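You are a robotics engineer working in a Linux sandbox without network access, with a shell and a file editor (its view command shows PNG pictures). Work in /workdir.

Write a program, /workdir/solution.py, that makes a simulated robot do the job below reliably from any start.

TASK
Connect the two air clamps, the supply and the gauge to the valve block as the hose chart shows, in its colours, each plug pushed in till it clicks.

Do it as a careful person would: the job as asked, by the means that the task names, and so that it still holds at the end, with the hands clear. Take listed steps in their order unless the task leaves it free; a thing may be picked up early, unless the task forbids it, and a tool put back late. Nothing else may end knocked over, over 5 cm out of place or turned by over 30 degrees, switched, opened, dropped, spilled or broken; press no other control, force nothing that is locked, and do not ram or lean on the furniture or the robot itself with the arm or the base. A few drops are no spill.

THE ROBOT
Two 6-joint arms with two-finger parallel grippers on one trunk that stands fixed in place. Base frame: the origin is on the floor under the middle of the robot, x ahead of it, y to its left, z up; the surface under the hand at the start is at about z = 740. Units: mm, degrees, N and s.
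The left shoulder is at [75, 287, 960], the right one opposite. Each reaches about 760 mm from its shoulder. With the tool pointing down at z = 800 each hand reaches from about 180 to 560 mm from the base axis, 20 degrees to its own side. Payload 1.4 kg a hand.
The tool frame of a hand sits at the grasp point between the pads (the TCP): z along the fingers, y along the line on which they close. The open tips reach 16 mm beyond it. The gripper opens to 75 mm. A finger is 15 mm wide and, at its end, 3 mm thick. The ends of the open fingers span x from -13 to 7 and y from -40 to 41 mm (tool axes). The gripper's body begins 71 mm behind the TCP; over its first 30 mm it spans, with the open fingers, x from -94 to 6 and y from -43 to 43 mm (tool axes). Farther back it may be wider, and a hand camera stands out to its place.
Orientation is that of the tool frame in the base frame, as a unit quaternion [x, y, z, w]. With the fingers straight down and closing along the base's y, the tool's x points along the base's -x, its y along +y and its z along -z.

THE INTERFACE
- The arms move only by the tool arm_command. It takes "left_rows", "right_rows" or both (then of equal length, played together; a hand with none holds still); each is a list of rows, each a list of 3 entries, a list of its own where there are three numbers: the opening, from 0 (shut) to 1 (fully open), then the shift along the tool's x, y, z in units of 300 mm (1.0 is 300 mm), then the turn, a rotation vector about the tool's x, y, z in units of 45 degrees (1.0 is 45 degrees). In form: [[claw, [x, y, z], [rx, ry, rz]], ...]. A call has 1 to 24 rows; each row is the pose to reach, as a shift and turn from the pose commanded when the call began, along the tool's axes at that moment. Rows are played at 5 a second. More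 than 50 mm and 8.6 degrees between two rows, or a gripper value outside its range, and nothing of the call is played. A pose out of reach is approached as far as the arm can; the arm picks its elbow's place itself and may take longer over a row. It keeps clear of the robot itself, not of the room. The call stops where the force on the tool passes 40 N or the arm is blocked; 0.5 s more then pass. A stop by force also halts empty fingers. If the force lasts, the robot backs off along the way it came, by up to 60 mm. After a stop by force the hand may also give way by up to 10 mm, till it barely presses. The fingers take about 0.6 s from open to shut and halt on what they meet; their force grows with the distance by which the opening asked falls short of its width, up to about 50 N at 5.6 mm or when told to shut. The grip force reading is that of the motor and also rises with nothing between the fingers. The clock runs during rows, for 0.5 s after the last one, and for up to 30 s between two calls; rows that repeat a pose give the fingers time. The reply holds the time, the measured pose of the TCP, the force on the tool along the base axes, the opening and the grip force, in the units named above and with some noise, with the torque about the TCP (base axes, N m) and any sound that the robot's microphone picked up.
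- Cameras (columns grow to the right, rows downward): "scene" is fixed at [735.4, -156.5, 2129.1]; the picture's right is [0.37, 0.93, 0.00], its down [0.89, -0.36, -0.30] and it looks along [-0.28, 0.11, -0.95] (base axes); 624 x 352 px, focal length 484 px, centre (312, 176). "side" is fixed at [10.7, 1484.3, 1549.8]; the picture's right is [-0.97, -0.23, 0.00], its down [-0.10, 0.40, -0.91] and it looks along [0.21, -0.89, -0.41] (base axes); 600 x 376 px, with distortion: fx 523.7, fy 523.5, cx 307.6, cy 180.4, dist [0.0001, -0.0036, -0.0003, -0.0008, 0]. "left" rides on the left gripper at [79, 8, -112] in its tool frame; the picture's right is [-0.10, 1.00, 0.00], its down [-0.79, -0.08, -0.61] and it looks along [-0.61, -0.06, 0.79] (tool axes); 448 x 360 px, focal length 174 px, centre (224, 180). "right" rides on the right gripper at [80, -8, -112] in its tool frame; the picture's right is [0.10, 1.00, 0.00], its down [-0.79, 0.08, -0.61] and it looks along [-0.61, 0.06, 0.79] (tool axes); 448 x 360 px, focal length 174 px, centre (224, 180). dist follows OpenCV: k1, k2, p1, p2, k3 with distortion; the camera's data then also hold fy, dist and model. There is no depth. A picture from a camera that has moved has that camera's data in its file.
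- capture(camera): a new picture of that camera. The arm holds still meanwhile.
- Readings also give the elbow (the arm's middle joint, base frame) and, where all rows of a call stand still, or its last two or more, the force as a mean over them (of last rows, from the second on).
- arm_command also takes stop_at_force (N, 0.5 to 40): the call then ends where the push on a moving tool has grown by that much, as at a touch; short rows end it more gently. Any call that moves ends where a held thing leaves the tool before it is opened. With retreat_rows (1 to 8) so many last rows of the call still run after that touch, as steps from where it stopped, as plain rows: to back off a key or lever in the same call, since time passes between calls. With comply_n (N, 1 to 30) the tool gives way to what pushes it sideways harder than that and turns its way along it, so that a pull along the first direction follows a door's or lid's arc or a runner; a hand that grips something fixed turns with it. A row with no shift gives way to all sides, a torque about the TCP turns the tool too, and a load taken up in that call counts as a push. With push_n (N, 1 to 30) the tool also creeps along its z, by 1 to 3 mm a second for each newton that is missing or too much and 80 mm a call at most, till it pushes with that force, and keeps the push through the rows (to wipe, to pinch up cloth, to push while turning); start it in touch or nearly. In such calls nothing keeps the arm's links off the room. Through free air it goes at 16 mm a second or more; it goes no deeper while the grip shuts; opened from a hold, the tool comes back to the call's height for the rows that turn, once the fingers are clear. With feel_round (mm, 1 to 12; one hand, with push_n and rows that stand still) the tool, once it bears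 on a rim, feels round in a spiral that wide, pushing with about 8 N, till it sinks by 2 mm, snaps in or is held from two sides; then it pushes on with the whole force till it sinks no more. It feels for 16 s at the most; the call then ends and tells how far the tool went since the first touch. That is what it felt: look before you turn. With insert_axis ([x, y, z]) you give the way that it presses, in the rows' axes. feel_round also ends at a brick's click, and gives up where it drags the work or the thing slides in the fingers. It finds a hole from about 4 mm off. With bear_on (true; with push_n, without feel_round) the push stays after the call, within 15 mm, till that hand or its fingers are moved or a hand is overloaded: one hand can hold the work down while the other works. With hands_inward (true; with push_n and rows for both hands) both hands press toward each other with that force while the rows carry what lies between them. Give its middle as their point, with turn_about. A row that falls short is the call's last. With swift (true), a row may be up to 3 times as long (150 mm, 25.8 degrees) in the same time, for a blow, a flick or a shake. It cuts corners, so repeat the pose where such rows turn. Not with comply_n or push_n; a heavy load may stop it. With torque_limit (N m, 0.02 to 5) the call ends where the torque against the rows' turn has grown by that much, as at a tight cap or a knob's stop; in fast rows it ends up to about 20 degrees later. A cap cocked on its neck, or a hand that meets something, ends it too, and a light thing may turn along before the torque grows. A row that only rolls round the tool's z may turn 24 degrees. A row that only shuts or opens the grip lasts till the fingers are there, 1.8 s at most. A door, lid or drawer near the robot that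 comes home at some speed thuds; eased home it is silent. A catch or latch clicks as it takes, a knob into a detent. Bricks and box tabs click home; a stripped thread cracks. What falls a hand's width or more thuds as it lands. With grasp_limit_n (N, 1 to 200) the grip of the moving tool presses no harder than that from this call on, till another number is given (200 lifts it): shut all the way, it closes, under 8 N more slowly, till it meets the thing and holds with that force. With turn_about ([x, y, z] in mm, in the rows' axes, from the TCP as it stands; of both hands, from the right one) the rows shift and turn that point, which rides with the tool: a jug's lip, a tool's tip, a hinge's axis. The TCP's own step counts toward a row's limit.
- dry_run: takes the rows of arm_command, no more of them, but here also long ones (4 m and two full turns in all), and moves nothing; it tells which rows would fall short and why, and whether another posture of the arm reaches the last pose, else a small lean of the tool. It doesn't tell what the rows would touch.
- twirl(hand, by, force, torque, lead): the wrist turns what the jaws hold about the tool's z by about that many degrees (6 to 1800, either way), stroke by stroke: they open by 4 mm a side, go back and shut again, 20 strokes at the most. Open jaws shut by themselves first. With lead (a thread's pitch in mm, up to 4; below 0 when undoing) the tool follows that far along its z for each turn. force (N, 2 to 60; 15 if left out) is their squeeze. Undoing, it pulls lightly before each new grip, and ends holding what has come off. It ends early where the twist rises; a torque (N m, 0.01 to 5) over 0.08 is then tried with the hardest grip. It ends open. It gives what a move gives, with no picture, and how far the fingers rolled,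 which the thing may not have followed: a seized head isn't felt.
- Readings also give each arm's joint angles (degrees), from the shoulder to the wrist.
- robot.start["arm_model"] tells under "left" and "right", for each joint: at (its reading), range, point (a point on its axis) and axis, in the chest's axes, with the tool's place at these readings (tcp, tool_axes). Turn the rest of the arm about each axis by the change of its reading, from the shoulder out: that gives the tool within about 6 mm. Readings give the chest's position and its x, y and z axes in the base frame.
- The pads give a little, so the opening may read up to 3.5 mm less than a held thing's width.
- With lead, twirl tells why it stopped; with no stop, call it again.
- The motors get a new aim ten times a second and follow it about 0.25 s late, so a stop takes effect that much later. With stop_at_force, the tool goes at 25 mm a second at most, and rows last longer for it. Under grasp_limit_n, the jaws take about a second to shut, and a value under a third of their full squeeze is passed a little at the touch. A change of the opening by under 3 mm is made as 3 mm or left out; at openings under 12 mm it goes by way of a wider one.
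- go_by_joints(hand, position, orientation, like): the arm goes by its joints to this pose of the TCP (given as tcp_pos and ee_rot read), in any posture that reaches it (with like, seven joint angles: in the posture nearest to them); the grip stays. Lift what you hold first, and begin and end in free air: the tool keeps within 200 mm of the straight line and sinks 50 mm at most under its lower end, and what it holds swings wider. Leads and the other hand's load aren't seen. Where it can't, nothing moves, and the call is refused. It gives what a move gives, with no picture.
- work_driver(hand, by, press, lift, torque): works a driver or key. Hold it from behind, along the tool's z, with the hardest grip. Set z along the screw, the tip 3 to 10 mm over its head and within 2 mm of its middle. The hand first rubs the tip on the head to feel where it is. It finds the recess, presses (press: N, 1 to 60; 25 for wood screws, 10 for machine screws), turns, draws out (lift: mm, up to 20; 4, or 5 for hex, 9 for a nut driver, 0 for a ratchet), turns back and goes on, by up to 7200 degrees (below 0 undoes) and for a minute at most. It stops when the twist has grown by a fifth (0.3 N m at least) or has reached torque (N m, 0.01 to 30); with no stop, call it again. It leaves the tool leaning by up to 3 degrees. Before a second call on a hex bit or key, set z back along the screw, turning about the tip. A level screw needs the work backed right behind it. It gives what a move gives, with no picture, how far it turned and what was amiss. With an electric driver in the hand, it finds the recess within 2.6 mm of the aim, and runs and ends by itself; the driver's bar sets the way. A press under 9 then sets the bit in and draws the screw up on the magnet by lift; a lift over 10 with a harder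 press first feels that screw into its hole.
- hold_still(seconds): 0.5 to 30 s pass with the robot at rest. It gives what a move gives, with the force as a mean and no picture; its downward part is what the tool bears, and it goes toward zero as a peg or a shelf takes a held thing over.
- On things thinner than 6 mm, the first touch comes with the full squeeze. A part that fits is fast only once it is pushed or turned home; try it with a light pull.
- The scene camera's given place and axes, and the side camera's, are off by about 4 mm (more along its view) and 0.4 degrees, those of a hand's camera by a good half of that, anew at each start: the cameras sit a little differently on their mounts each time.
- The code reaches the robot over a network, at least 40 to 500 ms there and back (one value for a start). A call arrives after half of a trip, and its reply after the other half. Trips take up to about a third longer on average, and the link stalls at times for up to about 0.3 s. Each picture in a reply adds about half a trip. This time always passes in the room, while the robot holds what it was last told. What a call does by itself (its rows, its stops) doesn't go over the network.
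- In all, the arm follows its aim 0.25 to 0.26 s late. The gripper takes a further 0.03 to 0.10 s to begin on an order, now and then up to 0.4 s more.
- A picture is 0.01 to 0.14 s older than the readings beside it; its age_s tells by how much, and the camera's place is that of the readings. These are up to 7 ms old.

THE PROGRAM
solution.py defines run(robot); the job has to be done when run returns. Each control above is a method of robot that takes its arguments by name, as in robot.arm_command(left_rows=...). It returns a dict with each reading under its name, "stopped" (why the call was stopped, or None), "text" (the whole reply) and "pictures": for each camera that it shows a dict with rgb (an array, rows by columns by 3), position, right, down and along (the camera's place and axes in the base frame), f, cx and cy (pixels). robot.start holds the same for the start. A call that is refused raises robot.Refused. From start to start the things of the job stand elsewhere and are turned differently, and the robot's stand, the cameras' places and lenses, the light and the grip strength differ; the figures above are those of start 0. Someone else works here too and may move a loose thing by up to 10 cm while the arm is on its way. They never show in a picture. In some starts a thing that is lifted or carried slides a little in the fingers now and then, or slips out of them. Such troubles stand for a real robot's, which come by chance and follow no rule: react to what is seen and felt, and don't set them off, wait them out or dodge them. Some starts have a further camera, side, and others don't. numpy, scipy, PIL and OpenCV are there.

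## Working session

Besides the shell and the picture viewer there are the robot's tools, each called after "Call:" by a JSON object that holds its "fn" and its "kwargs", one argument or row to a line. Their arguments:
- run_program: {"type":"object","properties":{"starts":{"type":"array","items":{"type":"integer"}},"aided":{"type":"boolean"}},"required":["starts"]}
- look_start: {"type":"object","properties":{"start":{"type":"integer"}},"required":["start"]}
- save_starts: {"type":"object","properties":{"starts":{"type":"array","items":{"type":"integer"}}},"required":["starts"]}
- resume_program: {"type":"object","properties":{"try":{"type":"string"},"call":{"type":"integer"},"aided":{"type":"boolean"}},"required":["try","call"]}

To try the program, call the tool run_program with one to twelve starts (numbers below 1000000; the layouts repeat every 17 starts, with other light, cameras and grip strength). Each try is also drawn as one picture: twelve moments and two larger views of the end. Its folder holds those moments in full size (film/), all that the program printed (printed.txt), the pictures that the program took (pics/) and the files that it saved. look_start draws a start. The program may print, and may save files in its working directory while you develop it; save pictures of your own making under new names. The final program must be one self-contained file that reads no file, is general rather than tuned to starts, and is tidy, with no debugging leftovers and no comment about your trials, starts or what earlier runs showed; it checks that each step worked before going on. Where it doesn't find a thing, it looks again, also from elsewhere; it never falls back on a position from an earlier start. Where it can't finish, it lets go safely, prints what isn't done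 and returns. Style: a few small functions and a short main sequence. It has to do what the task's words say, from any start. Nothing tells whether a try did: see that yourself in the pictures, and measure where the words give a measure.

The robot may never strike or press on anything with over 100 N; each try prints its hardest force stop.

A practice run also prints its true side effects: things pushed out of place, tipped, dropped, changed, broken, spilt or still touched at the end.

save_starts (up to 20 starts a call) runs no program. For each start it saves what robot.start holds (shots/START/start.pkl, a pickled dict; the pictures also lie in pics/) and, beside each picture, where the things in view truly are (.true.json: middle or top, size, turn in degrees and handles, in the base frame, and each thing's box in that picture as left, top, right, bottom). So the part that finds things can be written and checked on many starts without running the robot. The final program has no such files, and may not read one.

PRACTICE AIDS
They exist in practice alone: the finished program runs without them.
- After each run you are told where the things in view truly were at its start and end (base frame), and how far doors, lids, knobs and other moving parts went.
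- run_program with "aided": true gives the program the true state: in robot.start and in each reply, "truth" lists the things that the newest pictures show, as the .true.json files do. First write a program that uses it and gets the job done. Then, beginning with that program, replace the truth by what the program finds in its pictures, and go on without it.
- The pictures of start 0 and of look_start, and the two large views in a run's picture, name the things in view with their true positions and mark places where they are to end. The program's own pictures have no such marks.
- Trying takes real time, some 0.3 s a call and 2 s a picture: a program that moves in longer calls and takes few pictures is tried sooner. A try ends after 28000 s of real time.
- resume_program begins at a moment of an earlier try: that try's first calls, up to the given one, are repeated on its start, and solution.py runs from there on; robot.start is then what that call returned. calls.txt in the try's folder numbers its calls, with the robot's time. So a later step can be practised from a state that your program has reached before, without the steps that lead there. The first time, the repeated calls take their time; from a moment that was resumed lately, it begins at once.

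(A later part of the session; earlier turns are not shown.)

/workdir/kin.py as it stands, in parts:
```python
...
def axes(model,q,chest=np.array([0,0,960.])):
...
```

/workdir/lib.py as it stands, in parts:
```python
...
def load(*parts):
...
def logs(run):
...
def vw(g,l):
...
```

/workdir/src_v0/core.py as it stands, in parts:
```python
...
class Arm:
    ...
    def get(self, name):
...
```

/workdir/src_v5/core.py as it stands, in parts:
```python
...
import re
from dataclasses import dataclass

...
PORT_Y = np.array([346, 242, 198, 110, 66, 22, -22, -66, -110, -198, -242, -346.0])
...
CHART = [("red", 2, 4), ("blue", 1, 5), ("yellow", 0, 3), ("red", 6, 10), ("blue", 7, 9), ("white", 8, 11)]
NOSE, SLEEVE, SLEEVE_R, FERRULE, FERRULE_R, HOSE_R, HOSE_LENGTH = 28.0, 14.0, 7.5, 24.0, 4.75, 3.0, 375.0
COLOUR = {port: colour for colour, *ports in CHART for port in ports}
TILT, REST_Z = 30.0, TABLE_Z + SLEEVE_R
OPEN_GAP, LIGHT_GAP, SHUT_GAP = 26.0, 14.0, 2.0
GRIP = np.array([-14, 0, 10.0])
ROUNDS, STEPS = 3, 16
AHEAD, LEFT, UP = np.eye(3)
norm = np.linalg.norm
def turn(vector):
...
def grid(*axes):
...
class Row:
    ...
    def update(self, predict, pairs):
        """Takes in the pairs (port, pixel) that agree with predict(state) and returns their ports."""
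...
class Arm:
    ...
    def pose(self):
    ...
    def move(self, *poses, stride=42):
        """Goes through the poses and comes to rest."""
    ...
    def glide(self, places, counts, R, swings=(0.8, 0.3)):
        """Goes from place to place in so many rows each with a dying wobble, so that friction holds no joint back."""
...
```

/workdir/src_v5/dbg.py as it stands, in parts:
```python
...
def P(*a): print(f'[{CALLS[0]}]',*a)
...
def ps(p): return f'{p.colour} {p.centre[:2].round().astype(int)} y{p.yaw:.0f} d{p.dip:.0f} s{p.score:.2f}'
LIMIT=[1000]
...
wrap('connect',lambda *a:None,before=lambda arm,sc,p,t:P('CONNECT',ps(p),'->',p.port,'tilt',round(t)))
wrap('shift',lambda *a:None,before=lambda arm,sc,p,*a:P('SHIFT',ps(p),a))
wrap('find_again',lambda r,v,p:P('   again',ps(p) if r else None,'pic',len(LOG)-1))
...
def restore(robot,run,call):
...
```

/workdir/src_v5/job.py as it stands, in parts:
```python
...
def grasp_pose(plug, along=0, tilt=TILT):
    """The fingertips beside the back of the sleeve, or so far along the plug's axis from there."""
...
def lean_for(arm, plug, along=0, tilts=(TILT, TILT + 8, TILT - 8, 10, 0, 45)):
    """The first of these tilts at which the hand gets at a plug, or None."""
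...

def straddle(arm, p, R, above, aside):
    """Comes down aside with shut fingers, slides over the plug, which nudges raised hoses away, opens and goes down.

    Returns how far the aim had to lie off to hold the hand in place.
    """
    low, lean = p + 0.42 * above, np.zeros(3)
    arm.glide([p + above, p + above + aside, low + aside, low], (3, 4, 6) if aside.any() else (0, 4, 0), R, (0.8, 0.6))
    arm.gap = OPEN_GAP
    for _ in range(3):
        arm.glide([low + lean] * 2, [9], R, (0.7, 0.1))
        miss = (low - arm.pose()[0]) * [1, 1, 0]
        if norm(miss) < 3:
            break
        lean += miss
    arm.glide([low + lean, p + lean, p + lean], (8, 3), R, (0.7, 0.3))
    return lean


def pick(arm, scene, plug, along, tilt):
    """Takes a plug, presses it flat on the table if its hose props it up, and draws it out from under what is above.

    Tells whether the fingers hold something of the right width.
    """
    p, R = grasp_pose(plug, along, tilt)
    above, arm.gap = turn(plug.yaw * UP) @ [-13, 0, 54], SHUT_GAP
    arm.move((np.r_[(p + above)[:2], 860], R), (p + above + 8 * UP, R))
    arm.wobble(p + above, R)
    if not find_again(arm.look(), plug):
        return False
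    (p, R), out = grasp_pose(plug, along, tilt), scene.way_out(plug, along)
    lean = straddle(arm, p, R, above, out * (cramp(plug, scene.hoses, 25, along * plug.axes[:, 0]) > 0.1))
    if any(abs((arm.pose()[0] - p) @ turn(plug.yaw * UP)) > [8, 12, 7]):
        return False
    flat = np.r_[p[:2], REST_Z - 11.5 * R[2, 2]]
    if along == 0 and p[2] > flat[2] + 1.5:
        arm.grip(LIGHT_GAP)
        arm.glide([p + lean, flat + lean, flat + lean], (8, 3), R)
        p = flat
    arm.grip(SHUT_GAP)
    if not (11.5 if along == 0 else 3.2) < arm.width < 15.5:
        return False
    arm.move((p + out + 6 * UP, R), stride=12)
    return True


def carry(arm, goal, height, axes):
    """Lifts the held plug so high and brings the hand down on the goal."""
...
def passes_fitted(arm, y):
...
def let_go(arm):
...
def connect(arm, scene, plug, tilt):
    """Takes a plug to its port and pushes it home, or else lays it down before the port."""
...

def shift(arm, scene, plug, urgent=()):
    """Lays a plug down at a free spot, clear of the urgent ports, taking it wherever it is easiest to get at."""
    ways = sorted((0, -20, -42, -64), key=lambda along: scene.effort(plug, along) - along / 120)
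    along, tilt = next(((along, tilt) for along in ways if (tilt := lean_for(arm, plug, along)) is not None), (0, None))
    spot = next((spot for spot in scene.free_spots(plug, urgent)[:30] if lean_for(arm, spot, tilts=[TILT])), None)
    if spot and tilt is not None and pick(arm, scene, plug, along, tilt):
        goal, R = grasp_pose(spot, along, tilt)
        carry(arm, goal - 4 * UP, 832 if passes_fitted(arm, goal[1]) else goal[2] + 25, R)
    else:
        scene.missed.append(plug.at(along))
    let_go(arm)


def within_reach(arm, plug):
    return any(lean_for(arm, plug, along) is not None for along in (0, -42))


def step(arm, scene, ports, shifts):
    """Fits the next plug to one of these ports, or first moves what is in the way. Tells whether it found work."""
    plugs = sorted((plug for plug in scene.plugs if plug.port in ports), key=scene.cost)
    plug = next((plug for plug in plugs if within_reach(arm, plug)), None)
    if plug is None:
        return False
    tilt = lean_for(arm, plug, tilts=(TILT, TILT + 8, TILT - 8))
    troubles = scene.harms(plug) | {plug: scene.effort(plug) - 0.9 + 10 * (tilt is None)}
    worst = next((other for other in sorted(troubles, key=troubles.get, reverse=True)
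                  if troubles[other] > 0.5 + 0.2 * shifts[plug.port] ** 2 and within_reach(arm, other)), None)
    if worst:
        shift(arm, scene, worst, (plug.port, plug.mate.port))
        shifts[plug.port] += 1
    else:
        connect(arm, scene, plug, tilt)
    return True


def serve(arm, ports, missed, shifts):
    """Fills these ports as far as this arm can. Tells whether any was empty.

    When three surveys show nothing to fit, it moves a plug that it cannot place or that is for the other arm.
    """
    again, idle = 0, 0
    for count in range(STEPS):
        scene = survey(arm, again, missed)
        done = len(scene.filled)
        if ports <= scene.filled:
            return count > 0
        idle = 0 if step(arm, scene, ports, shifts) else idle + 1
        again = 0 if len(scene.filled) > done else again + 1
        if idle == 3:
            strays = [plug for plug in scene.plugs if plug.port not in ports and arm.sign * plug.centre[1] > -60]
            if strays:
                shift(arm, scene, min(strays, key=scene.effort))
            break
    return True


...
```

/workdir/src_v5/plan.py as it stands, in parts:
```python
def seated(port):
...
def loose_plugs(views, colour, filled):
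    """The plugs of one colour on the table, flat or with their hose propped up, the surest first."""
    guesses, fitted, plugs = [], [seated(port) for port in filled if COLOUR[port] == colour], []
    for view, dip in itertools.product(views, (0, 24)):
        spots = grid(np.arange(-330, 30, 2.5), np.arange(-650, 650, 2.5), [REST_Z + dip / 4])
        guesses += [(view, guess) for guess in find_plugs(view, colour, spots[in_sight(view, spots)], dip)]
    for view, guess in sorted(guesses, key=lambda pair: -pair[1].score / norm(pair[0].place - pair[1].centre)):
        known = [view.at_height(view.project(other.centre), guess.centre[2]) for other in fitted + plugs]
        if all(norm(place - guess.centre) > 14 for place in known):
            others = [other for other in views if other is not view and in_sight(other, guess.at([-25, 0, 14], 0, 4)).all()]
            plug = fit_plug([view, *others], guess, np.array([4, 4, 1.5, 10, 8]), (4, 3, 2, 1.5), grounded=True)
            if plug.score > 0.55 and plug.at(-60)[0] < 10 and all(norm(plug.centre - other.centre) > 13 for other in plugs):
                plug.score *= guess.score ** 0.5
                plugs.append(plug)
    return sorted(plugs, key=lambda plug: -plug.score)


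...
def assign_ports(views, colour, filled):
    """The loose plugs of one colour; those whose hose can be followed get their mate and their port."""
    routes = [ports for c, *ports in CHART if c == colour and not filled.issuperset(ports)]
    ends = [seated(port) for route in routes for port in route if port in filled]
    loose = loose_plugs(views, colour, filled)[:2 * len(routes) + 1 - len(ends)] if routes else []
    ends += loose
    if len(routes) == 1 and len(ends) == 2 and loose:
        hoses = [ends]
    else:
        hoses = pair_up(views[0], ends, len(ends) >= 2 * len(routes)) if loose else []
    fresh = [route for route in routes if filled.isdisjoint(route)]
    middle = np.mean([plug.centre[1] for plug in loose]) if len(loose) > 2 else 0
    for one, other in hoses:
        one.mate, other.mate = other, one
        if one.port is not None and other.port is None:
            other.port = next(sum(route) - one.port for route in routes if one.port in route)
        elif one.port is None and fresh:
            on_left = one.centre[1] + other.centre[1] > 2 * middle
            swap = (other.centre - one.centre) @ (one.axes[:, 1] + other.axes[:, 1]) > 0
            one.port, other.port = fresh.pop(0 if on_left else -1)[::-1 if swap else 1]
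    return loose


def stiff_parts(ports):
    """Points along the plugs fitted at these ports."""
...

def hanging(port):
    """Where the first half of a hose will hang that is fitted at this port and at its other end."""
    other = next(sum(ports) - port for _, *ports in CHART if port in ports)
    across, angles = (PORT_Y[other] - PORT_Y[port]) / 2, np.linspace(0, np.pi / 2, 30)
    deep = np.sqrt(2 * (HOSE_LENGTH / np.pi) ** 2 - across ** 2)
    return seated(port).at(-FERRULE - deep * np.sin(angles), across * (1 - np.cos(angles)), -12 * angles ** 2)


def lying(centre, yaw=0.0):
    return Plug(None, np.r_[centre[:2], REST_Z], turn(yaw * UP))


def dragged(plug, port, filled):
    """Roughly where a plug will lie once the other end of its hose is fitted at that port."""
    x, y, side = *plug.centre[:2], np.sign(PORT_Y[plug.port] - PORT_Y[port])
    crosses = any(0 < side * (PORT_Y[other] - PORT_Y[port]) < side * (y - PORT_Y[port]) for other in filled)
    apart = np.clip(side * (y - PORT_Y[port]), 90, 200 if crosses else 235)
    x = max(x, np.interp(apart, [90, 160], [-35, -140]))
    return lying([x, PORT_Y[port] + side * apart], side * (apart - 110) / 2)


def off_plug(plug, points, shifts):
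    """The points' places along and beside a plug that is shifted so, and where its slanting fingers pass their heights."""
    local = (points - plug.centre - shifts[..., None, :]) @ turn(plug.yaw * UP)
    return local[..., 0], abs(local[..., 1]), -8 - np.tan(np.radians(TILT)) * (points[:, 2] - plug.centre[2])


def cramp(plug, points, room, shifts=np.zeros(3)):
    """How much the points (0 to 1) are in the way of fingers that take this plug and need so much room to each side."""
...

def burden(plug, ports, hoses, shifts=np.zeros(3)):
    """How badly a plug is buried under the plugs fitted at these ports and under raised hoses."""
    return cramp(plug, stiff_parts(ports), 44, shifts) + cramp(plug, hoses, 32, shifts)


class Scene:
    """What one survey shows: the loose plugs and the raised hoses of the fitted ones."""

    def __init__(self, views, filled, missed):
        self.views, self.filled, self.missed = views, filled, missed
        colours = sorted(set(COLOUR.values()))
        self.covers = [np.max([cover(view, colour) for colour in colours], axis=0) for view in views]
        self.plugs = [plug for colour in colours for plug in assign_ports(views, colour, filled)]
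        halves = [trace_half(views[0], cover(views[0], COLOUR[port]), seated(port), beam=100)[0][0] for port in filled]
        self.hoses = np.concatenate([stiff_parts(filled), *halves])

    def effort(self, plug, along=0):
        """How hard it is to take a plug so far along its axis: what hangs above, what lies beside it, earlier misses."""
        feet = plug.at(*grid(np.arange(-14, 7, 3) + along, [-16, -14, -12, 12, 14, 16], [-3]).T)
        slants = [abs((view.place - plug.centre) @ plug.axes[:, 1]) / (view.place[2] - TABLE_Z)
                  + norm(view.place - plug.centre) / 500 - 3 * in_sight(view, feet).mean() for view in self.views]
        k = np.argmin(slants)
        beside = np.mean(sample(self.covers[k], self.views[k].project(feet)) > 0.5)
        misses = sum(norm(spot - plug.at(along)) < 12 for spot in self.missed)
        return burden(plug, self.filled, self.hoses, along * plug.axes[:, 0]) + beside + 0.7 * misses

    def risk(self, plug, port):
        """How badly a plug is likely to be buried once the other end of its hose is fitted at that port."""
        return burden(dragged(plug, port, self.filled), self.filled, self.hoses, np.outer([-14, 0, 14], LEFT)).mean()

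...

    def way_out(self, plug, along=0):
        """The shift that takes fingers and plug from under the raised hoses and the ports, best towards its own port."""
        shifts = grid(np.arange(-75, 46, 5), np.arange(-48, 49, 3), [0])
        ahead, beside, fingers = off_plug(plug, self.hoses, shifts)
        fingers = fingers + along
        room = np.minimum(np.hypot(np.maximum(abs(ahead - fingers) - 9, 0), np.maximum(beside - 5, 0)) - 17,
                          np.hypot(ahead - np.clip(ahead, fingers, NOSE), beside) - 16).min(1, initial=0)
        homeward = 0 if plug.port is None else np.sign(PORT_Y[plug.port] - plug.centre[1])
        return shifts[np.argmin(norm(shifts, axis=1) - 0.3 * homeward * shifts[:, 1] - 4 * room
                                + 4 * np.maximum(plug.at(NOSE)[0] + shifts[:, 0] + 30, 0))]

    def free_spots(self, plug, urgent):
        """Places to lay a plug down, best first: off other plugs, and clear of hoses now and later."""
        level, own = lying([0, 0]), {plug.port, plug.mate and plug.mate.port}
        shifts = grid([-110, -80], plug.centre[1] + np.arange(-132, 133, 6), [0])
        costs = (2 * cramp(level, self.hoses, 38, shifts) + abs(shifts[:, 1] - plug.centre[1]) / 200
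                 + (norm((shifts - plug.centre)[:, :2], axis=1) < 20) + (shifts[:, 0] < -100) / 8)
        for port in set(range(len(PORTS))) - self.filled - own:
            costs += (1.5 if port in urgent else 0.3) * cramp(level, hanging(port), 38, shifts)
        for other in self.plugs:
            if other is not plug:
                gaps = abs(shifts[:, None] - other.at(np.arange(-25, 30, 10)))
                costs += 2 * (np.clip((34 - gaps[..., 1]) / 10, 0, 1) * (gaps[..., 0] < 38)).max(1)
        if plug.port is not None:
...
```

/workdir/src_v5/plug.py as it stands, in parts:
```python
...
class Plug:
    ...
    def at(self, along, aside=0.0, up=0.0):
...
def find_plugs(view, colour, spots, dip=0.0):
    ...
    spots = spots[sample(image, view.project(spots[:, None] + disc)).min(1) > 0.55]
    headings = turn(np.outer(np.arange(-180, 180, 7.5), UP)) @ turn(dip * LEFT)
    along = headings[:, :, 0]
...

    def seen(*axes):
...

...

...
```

View /workdir/v.png

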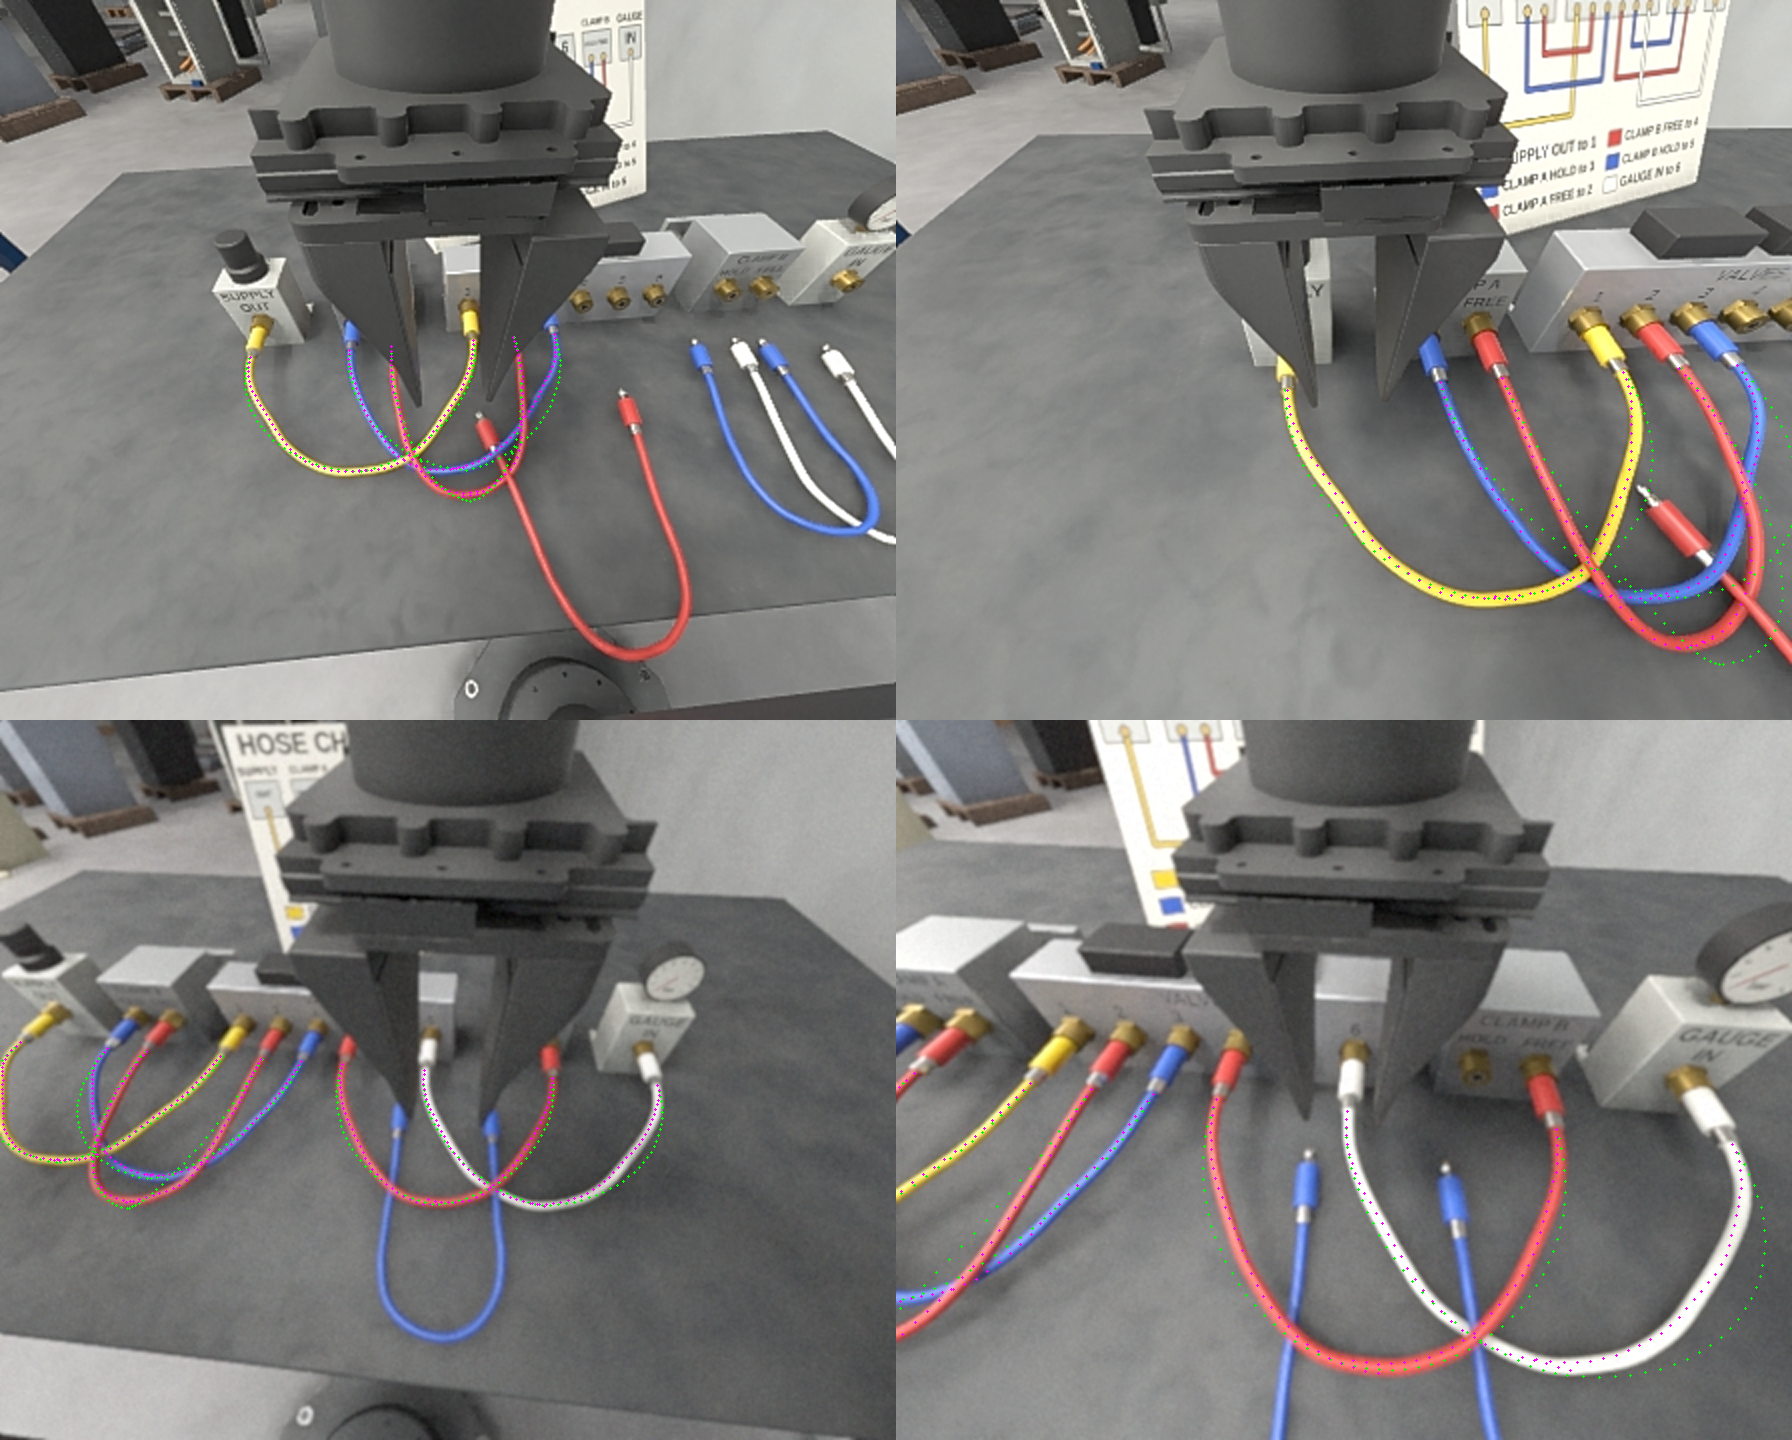

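```bash
cd /workdir && python3 - <<'E'
import re
s=open('src/core.py').read()
s=s.replace("from dataclasses import dataclass","from dataclasses import dataclass, replace")
s=s.replace('COLOUR = {port: colour for colour, *ports in CHART for port in ports}\n','COLOUR = {port: colour for colour, *ports in CHART for port in ports}\nOTHER_END = {port: sum(ports) - port for _, *ports in CHART for port in ports}\nSPAN = np.array([PORT_Y[OTHER_END[port]] - y for port, y in enumerate(PORT_Y)])\n')
open('src/core.py','w').write(s)
s=open('src/plan.py').read()
s=s.replace("            if plug.score > 0.55 and plug.at(-60)[0] < 10 and all(norm(plug.centre - other.centre) > 13 for other in plugs):\n",
"            sound = plug.score > 0.55 and plug.dip > -10 and plug.at(-60)[0] < 10\n            if sound and all(norm(plug.centre - other.centre) > 13 for other in plugs):\n")
s=s.replace("other.port = next(sum(route) - one.port for route in routes if one.port in route)","other.port = OTHER_END[one.port]")
a=s.index("def hanging(port)");b=s.index("def off_plug")
s=s[:a]+'''def hanging(port):
    """Where the first half of a hose will hang that is fitted at this port and at its other end."""
    across, angles = SPAN[port] / 2, np.linspace(0, np.pi / 2, 30)
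    deep = np.sqrt(2 * (HOSE_LENGTH / np.pi) ** 2 - across ** 2)
    return seated(port).at(-FERRULE - deep * np.sin(angles), across * (1 - np.cos(angles)), -12 * angles ** 2)


def laid(plug, x, y, mate_y):
    """The plug at this place on the table, turned outwards the more the wider its hose is spread."""
    yaw = np.sign(y - mate_y) * np.clip(abs(y - mate_y) / 2 - 55, 0, 50)
    return replace(plug, centre=np.array([x, y, REST_Z]), axes=turn(yaw * UP))


def spread(plug):
    """How far a plug lies from the port of its mate, towards its own."""
    return (PORT_Y[OTHER_END[plug.port]] - plug.centre[1]) * np.sign(SPAN[plug.port])


def dragged(plug):
    """Roughly where a plug will lie once its mate is fitted: a narrow hose springs open, a wide one is drawn along."""
    apart, mate_y = np.interp(spread(plug), [100, 115, 160, 245, 280], [105, 155, 160, 240, 190]), PORT_Y[OTHER_END[plug.port]]
    x = max(plug.centre[0], np.interp(apart, [100, 155], [-35, -125]))
    return laid(plug, x, mate_y - np.sign(SPAN[plug.port]) * apart, mate_y)


'''+s[b:]
a=s.index("def burden(");b=s.index("class Scene")
s=s[:a]+'''def burden(plug, above, shifts=np.zeros(3)):
    """How badly a plug is buried under what is above: points of fitted plugs, and points of raised hoses."""
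    return cramp(plug, above[0], 44, shifts) + cramp(plug, above[1], 32, shifts)


def second_burden(plug, above):
    """How badly a plug will be buried, or pushed forward under the ports, if its mate is fitted first."""
    later = burden(dragged(plug), above, np.outer([-14, 0, 14], LEFT)).mean()
    return later + 0.4 * burden(plug, above) + np.clip((145 - spread(plug)) / 60, 0, 3)


'''+s[b:]
s=s.replace("        self.hoses = np.concatenate([stiff_parts(filled), *halves])\n",'''        self.hoses = np.concatenate([stiff_parts(filled), *halves])

    def above(self, ports=()):
        """The fitted plugs and the raised hoses once these ports are filled as well."""
        return stiff_parts(self.filled.union(ports)), np.concatenate([self.hoses, *map(hanging, ports)])
''')
s=s.replace("burden(plug, self.filled, self.hoses, along * plug.axes[:, 0])","burden(plug, self.above(), along * plug.axes[:, 0])")
a=s.index("    def risk(");b=s.index("    def way_out(")
s=s[:a]+'''    def trouble(self, plug, above):
        """How hard it will be to fit a plug's hose, begun at the better end, under what is above."""
        if plug.port is None or plug.mate.port in self.filled:
            return burden(plug, above)
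        return min(burden(one, above) + second_burden(other, above) for one, other in ((plug, plug.mate), (plug.mate, plug)))

    def harms(self, plug):
        """For each other loose plug, by how much fitting this one and its mate adds to its trouble."""
        now, then = self.above(), self.above({plug.port, plug.mate.port} - self.filled)
        return {other: self.trouble(other, then) - self.trouble(other, now)
                for other in self.plugs if other not in (plug, plug.mate)}

    def cost(self, plug):
        """A begun hose comes first, then a wide one, by the end that leaves the other within reach."""
        if plug.mate.port in self.filled:
            return self.effort(plug) - 9
        return (self.effort(plug) + second_burden(plug.mate, self.above()) + 0.15 * sum(self.harms(plug).values())
                - abs(SPAN[plug.port]) / 60)

'''+s[b:]
a=s.index("    def free_spots(")
s=s[:a]+'''    def moves(self, plug, coming):
        """Places to lay a plug down before the coming ports are filled, each with what that gains, the best first."""
        own, start = 0 if plug.port is None else SPAN[plug.port], plug.centre[1]
        wider = {port for port, span in enumerate(SPAN) if abs(span) > abs(own) and PORT_Y[port] * start > 0}
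        above = self.above((wider | coming) - self.filled - {plug.port, plug.mate and plug.mate.port})
        others = np.reshape([other.at(np.arange(-25, 30, 10)) for other in self.plugs if other is not plug], (-1, 3))
        trouble, moves = self.trouble(plug, above), []
        for x, y in grid([-110, -80], start + np.r_[-150:-23:6, 24:151:6]):
            spot = laid(plug, x, y, plug.mate.centre[1] if own else y)
            along, beside, _ = off_plug(spot, others, np.zeros(3))
            cost = (self.trouble(spot, above) + cramp(spot, self.hoses, 36) + abs(y - start) / 600 + (x < -100) / 10
                    + 2 * (np.clip((34 - beside) / 10, 0, 1) * (abs(along) < 38)).max(initial=0)
                    + 0.25 * sum(min(y, start) < PORT_Y[port] < max(y, start) for port in self.filled))
            if own:
                apart = (plug.mate.centre[1] - y) * np.sign(own)
                cost += abs(apart - np.clip(apart, 150 if plug.mate.port in self.filled else 60, 215)) / 30
                cost += max(-np.sign(PORT_Y[plug.port]) * y, 0) / 150
            moves.append((trouble - cost, spot))
        return sorted(moves, key=lambda move: -move[0])
'''
open('src/plan.py','w').write(s)

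s=open('src/job.py').read()
a=s.index("def straddle(");b=s.index("def pick(")
s=s[:a]+'''def steer(arm, p, R, lean, weights):
    """Aims beyond a pose by as much as it takes to get the hand there against hoses and friction. Returns that lean."""
    for _ in range(3):
        miss = (p - arm.pose()[0]) * weights
        if norm(miss) < 3:
            break
        arm.glide([p + lean, p + lean + miss, p + lean + miss], (2, 7), R, (0.7, 0.2))
        lean = lean + miss
    return lean


def straddle(arm, p, R, above, aside):
    """Comes down aside with shut fingers, slides over the plug, which nudges raised hoses away, opens and goes down."""
    low = p + 0.42 * above
    arm.glide([p + above, p + above + aside, low + aside, low], (3, 4, 6) if aside.any() else (0, 4, 0), R, (0.8, 0.6))
    arm.gap = OPEN_GAP
    arm.glide([low, low], [9], R, (0.7, 0.1))
    lean = steer(arm, low, R, np.zeros(3), [1, 1, 0.5])
    arm.glide([low + lean, p + lean, p + lean], (8, 3), R, (0.7, 0.3))
    return steer(arm, p, R, lean, [0.7, 0.6, 1])


'''+s[b:]
s=s.replace('''        arm.glide([p + lean, flat + lean, flat + lean], (8, 3), R)
        p = flat
''','''        arm.glide([p + lean, flat + lean, flat + lean], (8, 3), R)
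        steer(arm, flat, R, lean, [0, 0, 1])
        p = flat
''')
a=s.index("def shift(");b=s.index("def within_reach")
s=s[:a]+'''def shift(arm, scene, plug, spots):
    """Lays a plug down at the first of the spots that the arm reaches, taking it wherever it is easiest to get at."""
    ways = sorted((0, -20, -42, -64), key=lambda along: scene.effort(plug, along) - along / 120)
    along, tilt = next(((along, tilt) for along in ways if (tilt := lean_for(arm, plug, along)) is not None), (0, None))
    spot = next((spot for spot in spots[:30] if lean_for(arm, spot, tilts=[TILT])), None)
    if spot and tilt is not None and pick(arm, scene, plug, along, tilt):
        goal, R = grasp_pose(spot, along, tilt)
        carry(arm, goal - 4 * UP, 832 if passes_fitted(arm, goal[1]) else goal[2] + 25, R)
    else:
        scene.missed.append(plug.at(along))
    let_go(arm)


'''+s[b:]
a=s.index("    troubles = scene.harms(plug)");b=s.index("def serve(")
s=s[:a]+'''    coming, stuck = {plug.port, plug.mate.port}, tilt is None or scene.effort(plug) > 2.3 + 0.7 * shifts[plug.port]
    movers = [other for other, harm in scene.harms(plug).items() if harm > 0.4 and not stuck]
    movers += [plug] if stuck else [end for end in (plug, plug.mate) if scene.filled.isdisjoint(coming)]
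    moves = {other: scene.moves(other, coming) for other in movers if within_reach(arm, other)}
    gains = {other: moves[other][0][0] - 0.3 * scene.effort(other) for other in moves}
    mover = max(gains, key=gains.get, default=None)
    if stuck or mover and gains[mover] > 0.15 + 0.1 * shifts[plug.port] ** 2:
        shift(arm, scene, mover, [spot for _, spot in moves[mover]])
        shifts[plug.port] += 1
    else:
        connect(arm, scene, plug, tilt)
    return True


'''+s[b:]
s=s.replace("                shift(arm, scene, min(strays, key=scene.effort))","                stray = min(strays, key=scene.effort)\n                shift(arm, scene, stray, [spot for _, spot in scene.moves(stray, set())])")
open('src/job.py','w').write(s)
s=open('src/dbg.py').read()
s=s.replace("before=lambda arm,sc,p,*a:P('SHIFT',ps(p),a))","before=lambda arm,sc,p,a:P('SHIFT',ps(p),'to',a[0].centre[:2].round().astype(int),round(a[0].yaw)))")
open('src/dbg.py','w').write(s)
E
cat > t13.py <<'E'
from lib import *
import time
g=load('core','plug','plan');globals().update({k:g[k] for k in g if not k.startswith('__')})
L=logs(sys.argv[1])
ks=list(map(int,sys.argv[2:])) or [i for i in range(len(L)-2) if all(l.get('tag')=='survey' for l in L[i:i+3]) and L[i]['tool'][0][2]>920]
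for k in ks:
    V=[vw(g,l) for l in L[k:k+3]];fill=set(L[k+2]['filled']);sg=1 if L[k]['side']=='left' else -1
    sc=Scene(V,fill,[]);print('--',k,sorted(fill),' '.join(f'{p.colour[0]}({p.centre[0]:.0f},{p.centre[1]:.0f},{p.yaw:.0f})>{p.port}'+(f':{sc.cost(p):.1f}' if p.port is not None and sg*PORT_Y[p.port]>0 else '') for p in sorted(sc.plugs,key=lambda p:-p.centre[1]) if sg*p.centre[1]>-100))
    mine=[p for p in sc.plugs if p.port is not None and sg*PORT_Y[p.port]>0]
    if not mine: continue
    plug=min(mine,key=sc.cost);coming={plug.port,plug.mate.port};H=sc.harms(plug)
    movers=[o for o,h in H.items() if h>.4]+[e for e in (plug,plug.mate) if fill.isdisjoint(coming)]
    print('     next',plug.port,f'e{sc.effort(plug):.2f} out',sc.way_out(plug)[:2],' | '.join(f'{o.colour[0]}{o.centre[1]:.0f} h{H.get(o,0):.1f} g{(m:=sc.moves(o,coming)[0])[0]-.3*sc.effort(o):.2f}>({m[1].centre[0]:.0f},{m[1].centre[1]:.0f},{m[1].yaw:.0f})' for o in movers))
E
python3 t13.py 049; python3 t13.py 048
```

```text
-- 8 [] y(-136,300,7)>0:-3.9 y(-125,204,7)>3:-3.9 b(-48,173,-3)>1:-3.0 r(-119,113,9)>2:-1.3 b(-50,77,-2)>5:-3.0 r(-135,52,10)>6 r(-108,15,6)>4:0.3 r(-120,-42,6)>10
     next 3 e0.00 out [0 0] y204 h0.0 g-0.04>(-80,228,0) | y300 h0.0 g-0.04>(-80,276,0)
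-- 13 [3] y(-125,297,53)>0:-9.0 b(-45,173,-3)>1:-2.7 r(-118,113,9)>2:-0.1 r(-156,104,-176)>None b(-50,77,-1)>5:-3.4 r(-135,51,10)>6 r(-108,16,6)>4:0.4 r(-120,-42,8)>10
     next 0 e0.00 out [0 0] 
-- 18 [0, 3] b(-45,172,-3)>1:-2.7 r(-118,113,9)>2:-1.6 b(-50,77,-3)>5:-3.3 r(-135,52,11)>6 r(-108,16,5)>4:-0.0 r(-120,-42,8)>10
     next 5 e0.00 out [-10  -3] r113 h1.0 g-0.15>(-80,209,42) | r16 h1.0 g-0.57>(-80,-8,-6) | b77 h0.0 g-2.04>(-80,53,-5) | b172 h0.0 g-0.05>(-80,202,8)
-- 23 [0, 3, 5] b(-40,174,18)>1:-9.0 r(-114,108,9)>None r(-135,52,10)>6 r(-120,-42,7)>10
     next 1 e0.00 out [-20   6] 
-- 29 [0, 1, 3, 5] r(-118,125,11)>2:-1.6 r(-138,53,-0)>6 r(-108,16,7)>4:-0.7 r(-120,-42,8)>10
     next 2 e0.01 out [  0 -18] r125 h0.0 g-0.19>(-80,191,32) | r16 h0.0 g-0.41>(-80,-8,-11)
-- 33 [0, 1, 3, 5] r(-121,136,25)>2:-1.4 b(-152,101,-76)>None r(-134,52,8)>6 r(-76,-6,6)>4:-0.8 r(-119,-42,10)>10
     next 2 e0.07 out [35 48] r136 h0.0 g-0.08>(-80,190,43) | r-6 h0.0 g-0.40>(-110,18,-4)
-- 38 [0, 1, 2, 3, 5] r(-130,63,11)>6 r(-75,-2,-34)>4:-8.1 r(-120,-42,8)>10
     next 4 e0.91 out [0 0] 
-- 44 [0, 1, 2, 3, 4, 5] r(-131,107,14)>6 r(-119,-42,-6)>10
-- 47 [0, 1, 2, 3, 4, 5] r(-164,93,-11)>None w(-294,28,90)>None r(-118,-39,-6)>10:-2.9 b(-57,-149,-12)>7:-1.6 w(-60,-198,-9)>8:-3.7 b(-66,-230,-5)>9:-0.0 w(-82,-292,-12)>11:-3.7
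     next 8 e0.00 out [0 0] b-230 h0.9 g-0.05>(-110,-368,-50) | b-149 h0.9 g0.82>(-80,-83,18) | w-198 h0.0 g-0.18>(-80,-90,46) | w-292 h0.0 g-0.04>(-80,-316,-4)
-- 51 [0, 1, 2, 3, 4, 5] r(-169,95,133)>None w(-295,35,91)>None r(-119,-39,-6)>10:-2.9 b(-74,-82,8)>7:-1.6 w(-60,-199,-9)>8:-3.9 b(-67,-226,-10)>9:-1.2 w(-82,-292,-12)>11:-3.9
     next 8 e0.00 out [0 0] w-199 h0.0 g-0.04>(-80,-175,3) | w-292 h0.0 g-0.04>(-80,-316,-3)
-- 56 [0, 1, 2, 3, 4, 5, 8] w(-295,25,93)>None r(-118,-38,-6)>10:-2.7 b(-74,-82,9)>7:-1.1 b(-72,-223,-11)>9:-1.1 w(-78,-290,-33)>11:-9.0
     next 11 e0.00 out [0 0] 
-- 62 [0, 1, 2, 3, 4, 5, 8, 11] r(-162,94,-15)>None r(-118,-38,-5)>10:-2.9 b(-74,-83,14)>7:-1.9 b(-58,-224,-2)>9:-1.4
     next 10 e0.00 out [0 0] b-224 h1.1 g0.37>(-80,-284,-46) | b-83 h1.1 g-0.35>(-110,-107,4) | r-38 h0.0 g-0.04>(-80,-14,-8) | r112 h0.0 g-1.11>(-110,22,0)
-- 66 [0, 1, 2, 3, 4, 5, 8, 11] r(-167,95,134)>None r(-118,-39,-6)>10:-3.0 b(-75,-86,5)>7:-1.5 b(-76,-183,3)>9:-1.3
     next 10 e0.00 out [0 0] b-183 h0.8 g0.48>(-80,-285,-45) | b-86 h0.8 g0.64>(-110,16,45) | r-39 h0.0 g-0.04>(-80,-15,-8) | r111 h0.0 g-1.12>(-110,27,0)
-- 72 [0, 1, 2, 3, 4, 5, 8, 10, 11] r(-123,-63,49)>6:-9.0 b(-76,-86,5)>7:-1.1 b(-76,-183,3)>9:-1.5
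     next 6 e0.00 out [0 0] 
-- 77 [0, 1, 2, 3, 4, 5, 6, 8, 10, 11] b(-76,-86,5)>7:-0.7 b(-76,-183,3)>9:-0.6
     next 7 e0.00 out [0 0] b-86 h0.0 g0.74>(-110,16,44) | b-183 h0.0 g0.68>(-80,-285,-44)
-- 82 [0, 1, 2, 3, 4, 5, 6, 7, 8, 10, 11] b(-90,-226,-32)>9:-7.9
     next 9 e1.07 out [10 21] 
-- 86 [0, 1, 2, 3, 4, 5, 6, 7, 8, 10, 11] b(-83,-227,-30)>9:-8.0
     next 9 e1.00 out [10 18] 
-- 90 [0, 1, 2, 3, 4, 5, 6, 7, 8, 10, 11] b(-72,-258,-42)>9:-7.7
     next 9 e1.26 out [ 0 -9] 
-- 94 [0, 1, 2, 3, 4, 5, 6, 7, 8, 10, 11] b(-73,-258,-41)>9:-7.5
     next 9 e1.50 out [-5 -6] 
-- 98 [0, 1, 2, 3, 4, 5, 6, 7, 8, 10, 11] b(-62,-250,-40)>9:-8.0
     next 9 e1.02 out [-10 -15] 
-- 102 [0, 1, 2, 3, 4, 5, 6, 7, 8, 10, 11] b(-65,-250,-37)>9:-7.6
     next 9 e1.43 out [-10 -12] 
-- 8 [] y(-136,300,7)>0:-3.9 y(-124,203,7)>3:-3.9 b(-45,173,-3)>1:-3.0 r(-119,113,9)>2:-1.3 b(-50,77,-2)>5:-3.0 r(-135,51,9)>6 r(-108,15,6)>4:0.3 r(-119,-42,8)>10
     next 3 e0.00 out [0 0] y203 h0.0 g-0.04>(-80,227,0) | y300 h0.0 g-0.04>(-80,276,0)
-- 13 [3] y(-126,297,53)>0:-9.0 b(-47,173,-3)>1:-2.7 r(-118,112,9)>2:-0.1 r(-156,104,-177)>None b(-50,77,-2)>5:-3.4 r(-135,51,10)>6 r(-108,15,5)>4:0.4 r(-119,-43,8)>10
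     next 0 e0.00 out [0 0] 
-- 18 [0, 3] b(-45,173,-3)>1:-2.7 r(-118,113,9)>2:-1.6 b(-50,77,-2)>5:-3.3 r(-136,51,9)>6 r(-108,15,6)>4:0.0 r(-119,-42,9)>10
     next 5 e0.00 out [-10  -3] r15 h1.0 g-0.70>(-80,-9,-6) | r113 h1.0 g-0.25>(-80,215,45) | b77 h0.0 g-2.04>(-80,53,-5) | b173 h0.0 g-0.05>(-80,203,8)
-- 23 [0, 1, 3] r(-119,116,5)>2:-1.7 b(-49,75,-17)>5:-9.0 r(-135,51,9)>6 r(-108,15,6)>4:-0.4 r(-120,-42,8)>10
     next 5 e0.00 out [-10  -3] r15 h0.9 g-0.46>(-80,-9,-7) | r116 h0.9 g0.02>(-80,212,43)
-- 28 [0, 1, 3, 5] r(-99,77,-6)>2:-0.7 r(-136,52,4)>6 r(-109,15,7)>4:0.5 r(-120,-42,8)>10
     next 2 e1.00 out [5 6] r77 h0.0 g0.31>(-110,107,0) | r15 h0.0 g-0.62>(-110,-9,0)
-- 33 [0, 1, 2, 3, 5] r(-103,69,-12)>6 r(-92,-3,-39)>4:-8.8 r(-119,-44,-14)>10
     next 4 e0.22 out [0 0] 
-- 38 [0, 1, 2, 3, 4, 5] r(-82,81,-12)>6 r(-121,-43,-22)>10
-- 41 [0, 1, 2, 3, 4, 5] r(-81,83,-13)>6:0.8 r(-121,-40,-21)>10:-2.9 b(-57,-149,-12)>7:-1.6 w(-60,-199,-9)>8:-3.6 b(-66,-229,-5)>9:-0.0 w(-82,-293,-12)>11:-3.6
     next 11 e0.00 out [0 0] b-229 h1.0 g0.18>(-110,-253,0) | b-149 h1.0 g0.86>(-80,-83,18) | w-293 h0.0 g-0.04>(-80,-317,-4) | w-199 h0.0 g-0.18>(-80,-91,46)
-- 46 [0, 1, 2, 3, 4, 5, 7] r(-161,99,152)>None r(-81,83,-13)>6:0.7 r(-121,-40,-21)>10:-1.8 w(-60,-198,-10)>8:-3.9 b(-64,-226,-26)>9:-9.0 w(-81,-291,-12)>11:-3.9
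     next 9 e0.02 out [0 0] w-291 h1.0 g-0.04>(-80,-315,-3) | w-198 h1.0 g0.91>(-80,-144,18)
-- 51 [0, 1, 2, 3, 4, 5, 7, 9] r(-81,81,-14)>6:0.5 r(-120,-40,-23)>10:-2.2 w(-60,-196,-10)>8:-2.4 w(-81,-291,-12)>11:-2.6
     next 11 e0.00 out [0 0] w-291 h0.0 g-0.04>(-80,-315,-4) | w-196 h0.0 g0.45>(-80,-136,22)
-- 55 [0, 1, 2, 3, 4, 5, 7, 9] r(-159,95,146)>None r(-80,86,-4)>6:-0.4 r(-120,-41,-23)>10:-2.2 w(-59,-197,-10)>8:-2.5 w(-82,-292,-12)>11:-2.6
     next 11 e0.00 out [0 0] w-292 h0.0 g-0.04>(-80,-316,-5) | w-197 h0.0 g0.46>(-80,-137,23)
-- 60 [0, 1, 2, 3, 4, 5, 7, 9, 10] r(-93,-55,44)>6:-7.9 w(-59,-195,-16)>8:-2.2 w(-82,-291,-12)>11:-2.6
     next 6 e1.14 out [-10  27] 
-- 65 [0, 1, 2, 3, 4, 5, 7, 9, 10] r(-78,-64,40)>6:-9.0 w(-60,-197,-10)>8:-2.3 w(-82,-291,-12)>11:-2.6
     next 6 e0.00 out [-25 -18] 
-- 81 [0, 1, 2, 3, 4, 5, 7, 9, 10] r(-55,-44,39)>6:-9.0 w(-59,-198,-11)>8:-2.4 w(-82,-293,-12)>11:-2.7
     next 6 e0.00 out [-35  -3] 
-- 85 [0, 1, 2, 3, 4, 5, 7, 9, 10] r(-54,-44,38)>6:-8.0 w(-60,-195,-9)>8:-2.6 w(-82,-290,-12)>11:-2.5
     next 6 e1.00 out [-5  6] 
-- 89 [0, 1, 2, 3, 4, 5, 7, 9, 10] r(-54,-43,38)>6:-8.9 w(-60,-197,-10)>8:-2.8 w(-81,-293,-12)>11:-2.5
     next 6 e0.14 out [-50  15] 
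-- 93 [0, 1, 2, 3, 4, 5, 7, 9, 10] r(-93,-28,49)>6:-8.6 w(-59,-198,-10)>8:-2.6 w(-82,-293,-12)>11:-2.5
     next 6 e0.43 out [0 0] 
-- 117 [0, 1, 2, 3, 4, 5, 7, 9, 10] r(-79,-31,44)>6:-8.6 w(-60,-196,-10)>8:-2.7 w(-83,-291,-12)>11:-2.5
     next 6 e0.43 out [0 0] 
```

```bash
cd /workdir && python3 - <<'E'
s=open('src/plug.py').read()
s=s.replace("np.arange(-180, 180, 7.5), UP","np.arange(-105, 106, 7.5), UP")
open('src/plug.py','w').write(s)
s=open('src/plan.py').read()
s=s.replace("+ 0.25 * sum(min(y, start)","+ 0.45 * sum(min(y, start)")
open('src/plan.py','w').write(s)
s=open('src/job.py').read()
s=s.replace("- 0.3 * scene.effort(other) for other in moves}","- scene.effort(other) for other in moves}")
open('src/job.py','w').write(s)
E
sed -i 's/-.3\*sc.effort(o)/-sc.effort(o)/' t13.py
cat > src/r1.py <<'E'

def main(robot):
    arms=restore(robot,'049',449);LIMIT[0]=robot.start['clock']+130
    serve(arms[1],set(range(6,12)),[],np.zeros(12))
E
./mk.sh core plug plan job dbg r1 && python3 -c "import solution" && sed -n '447,451p' runs/049_start1/calls.txt | cut -c1-150
```

```text
447 835.0 s arm_command
448 836.3 s arm_command
449 837.8 s arm_command
450 839.7 s arm_command
451 840.1 s capture
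```

Call:
{"fn": "resume_program", "kwargs": {
  "try": "049_start1",
  "call": 449,
  "aided": true
}}

```text
start 1: the program ran to its end; ended at 942 s after 52 calls; force stops 0; side effects: none; picture: runs/050_start1/film.png
truly, at the start (base frame, mm): yellow clamp hose middle [247.0, 288.0, 744.0]; yellow hose plug middle [354.0, 349.0, 747.0], turned -83.0 degrees; yellow hose plug middle [365.0, 254.0, 747.0], turned -83.0 degrees; blue clamp hose middle [327.0, 181.0, 744.0]; blue hose plug middle [442.0, 223.0, 747.0], turned -93.0 degrees; blue hose plug middle [437.0, 127.0, 747.0], turned -93.0 degrees; red clamp hose middle [262.0, 101.0, 746.0]; red hose plug middle [369.0, 163.0, 748.0], turned -81.0 degrees; red hose plug middle [379.0, 66.0, 747.0], turned -84.0 degrees; red clamp hose middle [249.0, 36.0, 746.0]; red hose plug middle [352.0, 102.0, 747.0], turned -79.0 degrees; red hose plug middle [368.0, 9.0, 747.0], turned -81.0 degrees; blue clamp hose middle [313.0, -124.0, 746.0]; blue hose plug middle [429.0, -99.0, 747.0], turned -102.0 degrees; blue hose plug middle [421.0, -179.0, 747.0], turned -95.0 degrees; white clamp hose middle [305.0, -174.0, 744.0]
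truly, at the end (base frame, mm): yellow clamp hose middle [375.0, 278.0, 770.0]; yellow hose plug middle [474.0, 395.0, 785.0], turned -89.0 degrees; yellow hose plug middle [474.0, 161.0, 785.0], turned -92.0 degrees; blue clamp hose middle [373.0, 182.0, 767.0]; blue hose plug middle [474.0, 291.0, 785.0], turned -89.0 degrees; blue hose plug middle [474.0, 72.0, 785.0], turned -91.0 degrees; red clamp hose middle [363.0, 182.0, 770.0]; red hose plug middle [474.0, 248.0, 785.0], turned -90.0 degrees; red hose plug middle [474.0, 116.0, 785.0], turned -90.0 degrees; red clamp hose middle [372.0, -83.0, 773.0]; red hose plug middle [474.0, 27.0, 785.0], turned -88.0 degrees; red hose plug middle [474.0, -192.0, 784.0], turned -91.0 degrees; blue clamp hose middle [364.0, -81.0, 767.0]; blue hose plug middle [474.0, -16.0, 785.0], turned -90.0 degrees; blue hose plug middle [474.0, -148.0, 785.0], turned -90.0 degrees; white clamp hose middle [376.0, -176.0, 767.0]
wall 17:17:08
[455] SURVEY right pic 0 [0, 1, 2, 3, 4, 5, 6, 7, 8, 10, 11] t845
        blue [ -90 -226] y-34 d9 s0.68 -> 9 e1.14 c-7.86
[457] CONNECT blue [ -90 -226] y-34 d9 s0.68 -> 9 tilt 30
[459]    wob 19 [ 1.6 -2.8  0.6] F [ 0.7  0.4  0.0]
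[460]    again blue [ -89 -228] y-33 d14 s0.68 pic 3
[460]    out [  5  24   0]
[461]    wob 13 [ 2.3  2.8 -3.3] F [ 2.3  2.8 -2.0]
[462]    wob 9 [ 5.1  4.3  1.8] F [ 0.7 -0.3  0.1]
[463]    wob 9 [ 7.6  5.7  4.4] F [ 0.3  1.4  0.7]
[464]    wob 9 [ 9.7  6.6  5.1] F [-1.0 -0.4 -0.6]
[465]    wob 11 [ 9.7  7.8  7.7] F [ 0.0  1.0  1.6]
[466]    wob 9 [ 13.2   8.1   7.4] F [ 1.1  1.0  1.0]
[467]    wob 9 [ 15.2   8.6   8.1] F [ 0.9  0.6  0.2]
[467]    aside [  5  24   0] lean [-12.0  -7.6  -7.4]
[469]    wob 11 [ 13.3   6.7  11.1] F [-0.3  1.3  4.2]
[470]    wob 9 [ 14.0   6.7  13.4] F [-1.6  1.0  7.4]
[472]   pick (0, 30.0) True [ -93.7 -196.4  769.2] [  1.4  -0.6 -32.5] w13.5 t883
[473]   carry [ -77.0 -201.0  792.3] 792 err [-3.3  0.1 -3.9] w 13.5
[474]    wob 19 [ 1.8  0.7  0.6] F [-0.6 -0.9 -1.8]
[476]   held [ 10.7   1.4 -12.8] [-0.0  0.6 -1.5] w 13.5 ports [9] pic 4
[479]    touch [ 1.0 -1.0 -5.6] [ 0.7 -1.5 -2.4] prev [-0.8  1.8 -0.4] [ 0.3 -0.1  0.5]
[480]    push 13 [ 1.3 -0.6 -2.7] [ 0.1  0.5  0.2]
[481]    push -1 [-29.6  -2.6  -5.4] [-0.6  1.2  0.5]
[482]    wob 19 [-0.7 -0.3 -0.4] F [-0.9 -0.7 -1.4]
[484]   held [ 10.3   1.2 -12.7] [ 0.0  1.0 -1.2] w 13.5 ports [9] pic 5
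[487]    touch [ 2.7  0.3 -0.4] [ 0.9 -1.8 -2.0] prev [ 2.6  1.7  1.7] [ 0.1 -0.2 -0.5]
[488]    push 13 [ 7.7  1.0  2.1] [ 0.3 -0.7 -0.3]
[489]    ! ['row 12 (right hand): the arm was blocked']
[489]    push 35 [11.7 -0.4  5.8] [ 0.5 -1.4 -0.7]
[491]    wob 19 [ 2.4 -1.0 -1.4] F [ 0.8  1.1 -0.9]
[493]    ! ['heard: snap', 'row 12 (right hand): the arm was blocked']
[493]    push 35 [18.0 -0.5 -1.9] [ 0.9 -2.5 -0.7]
[493]  insert 9 True
[501] SURVEY right pic 6 [0, 1, 2, 3, 4, 5, 6, 7, 8, 9, 10, 11] t941
FILLED [0, 1, 2, 3, 4, 5, 6, 7, 8, 9, 10, 11] cpu 6 wall 17:20:21
```

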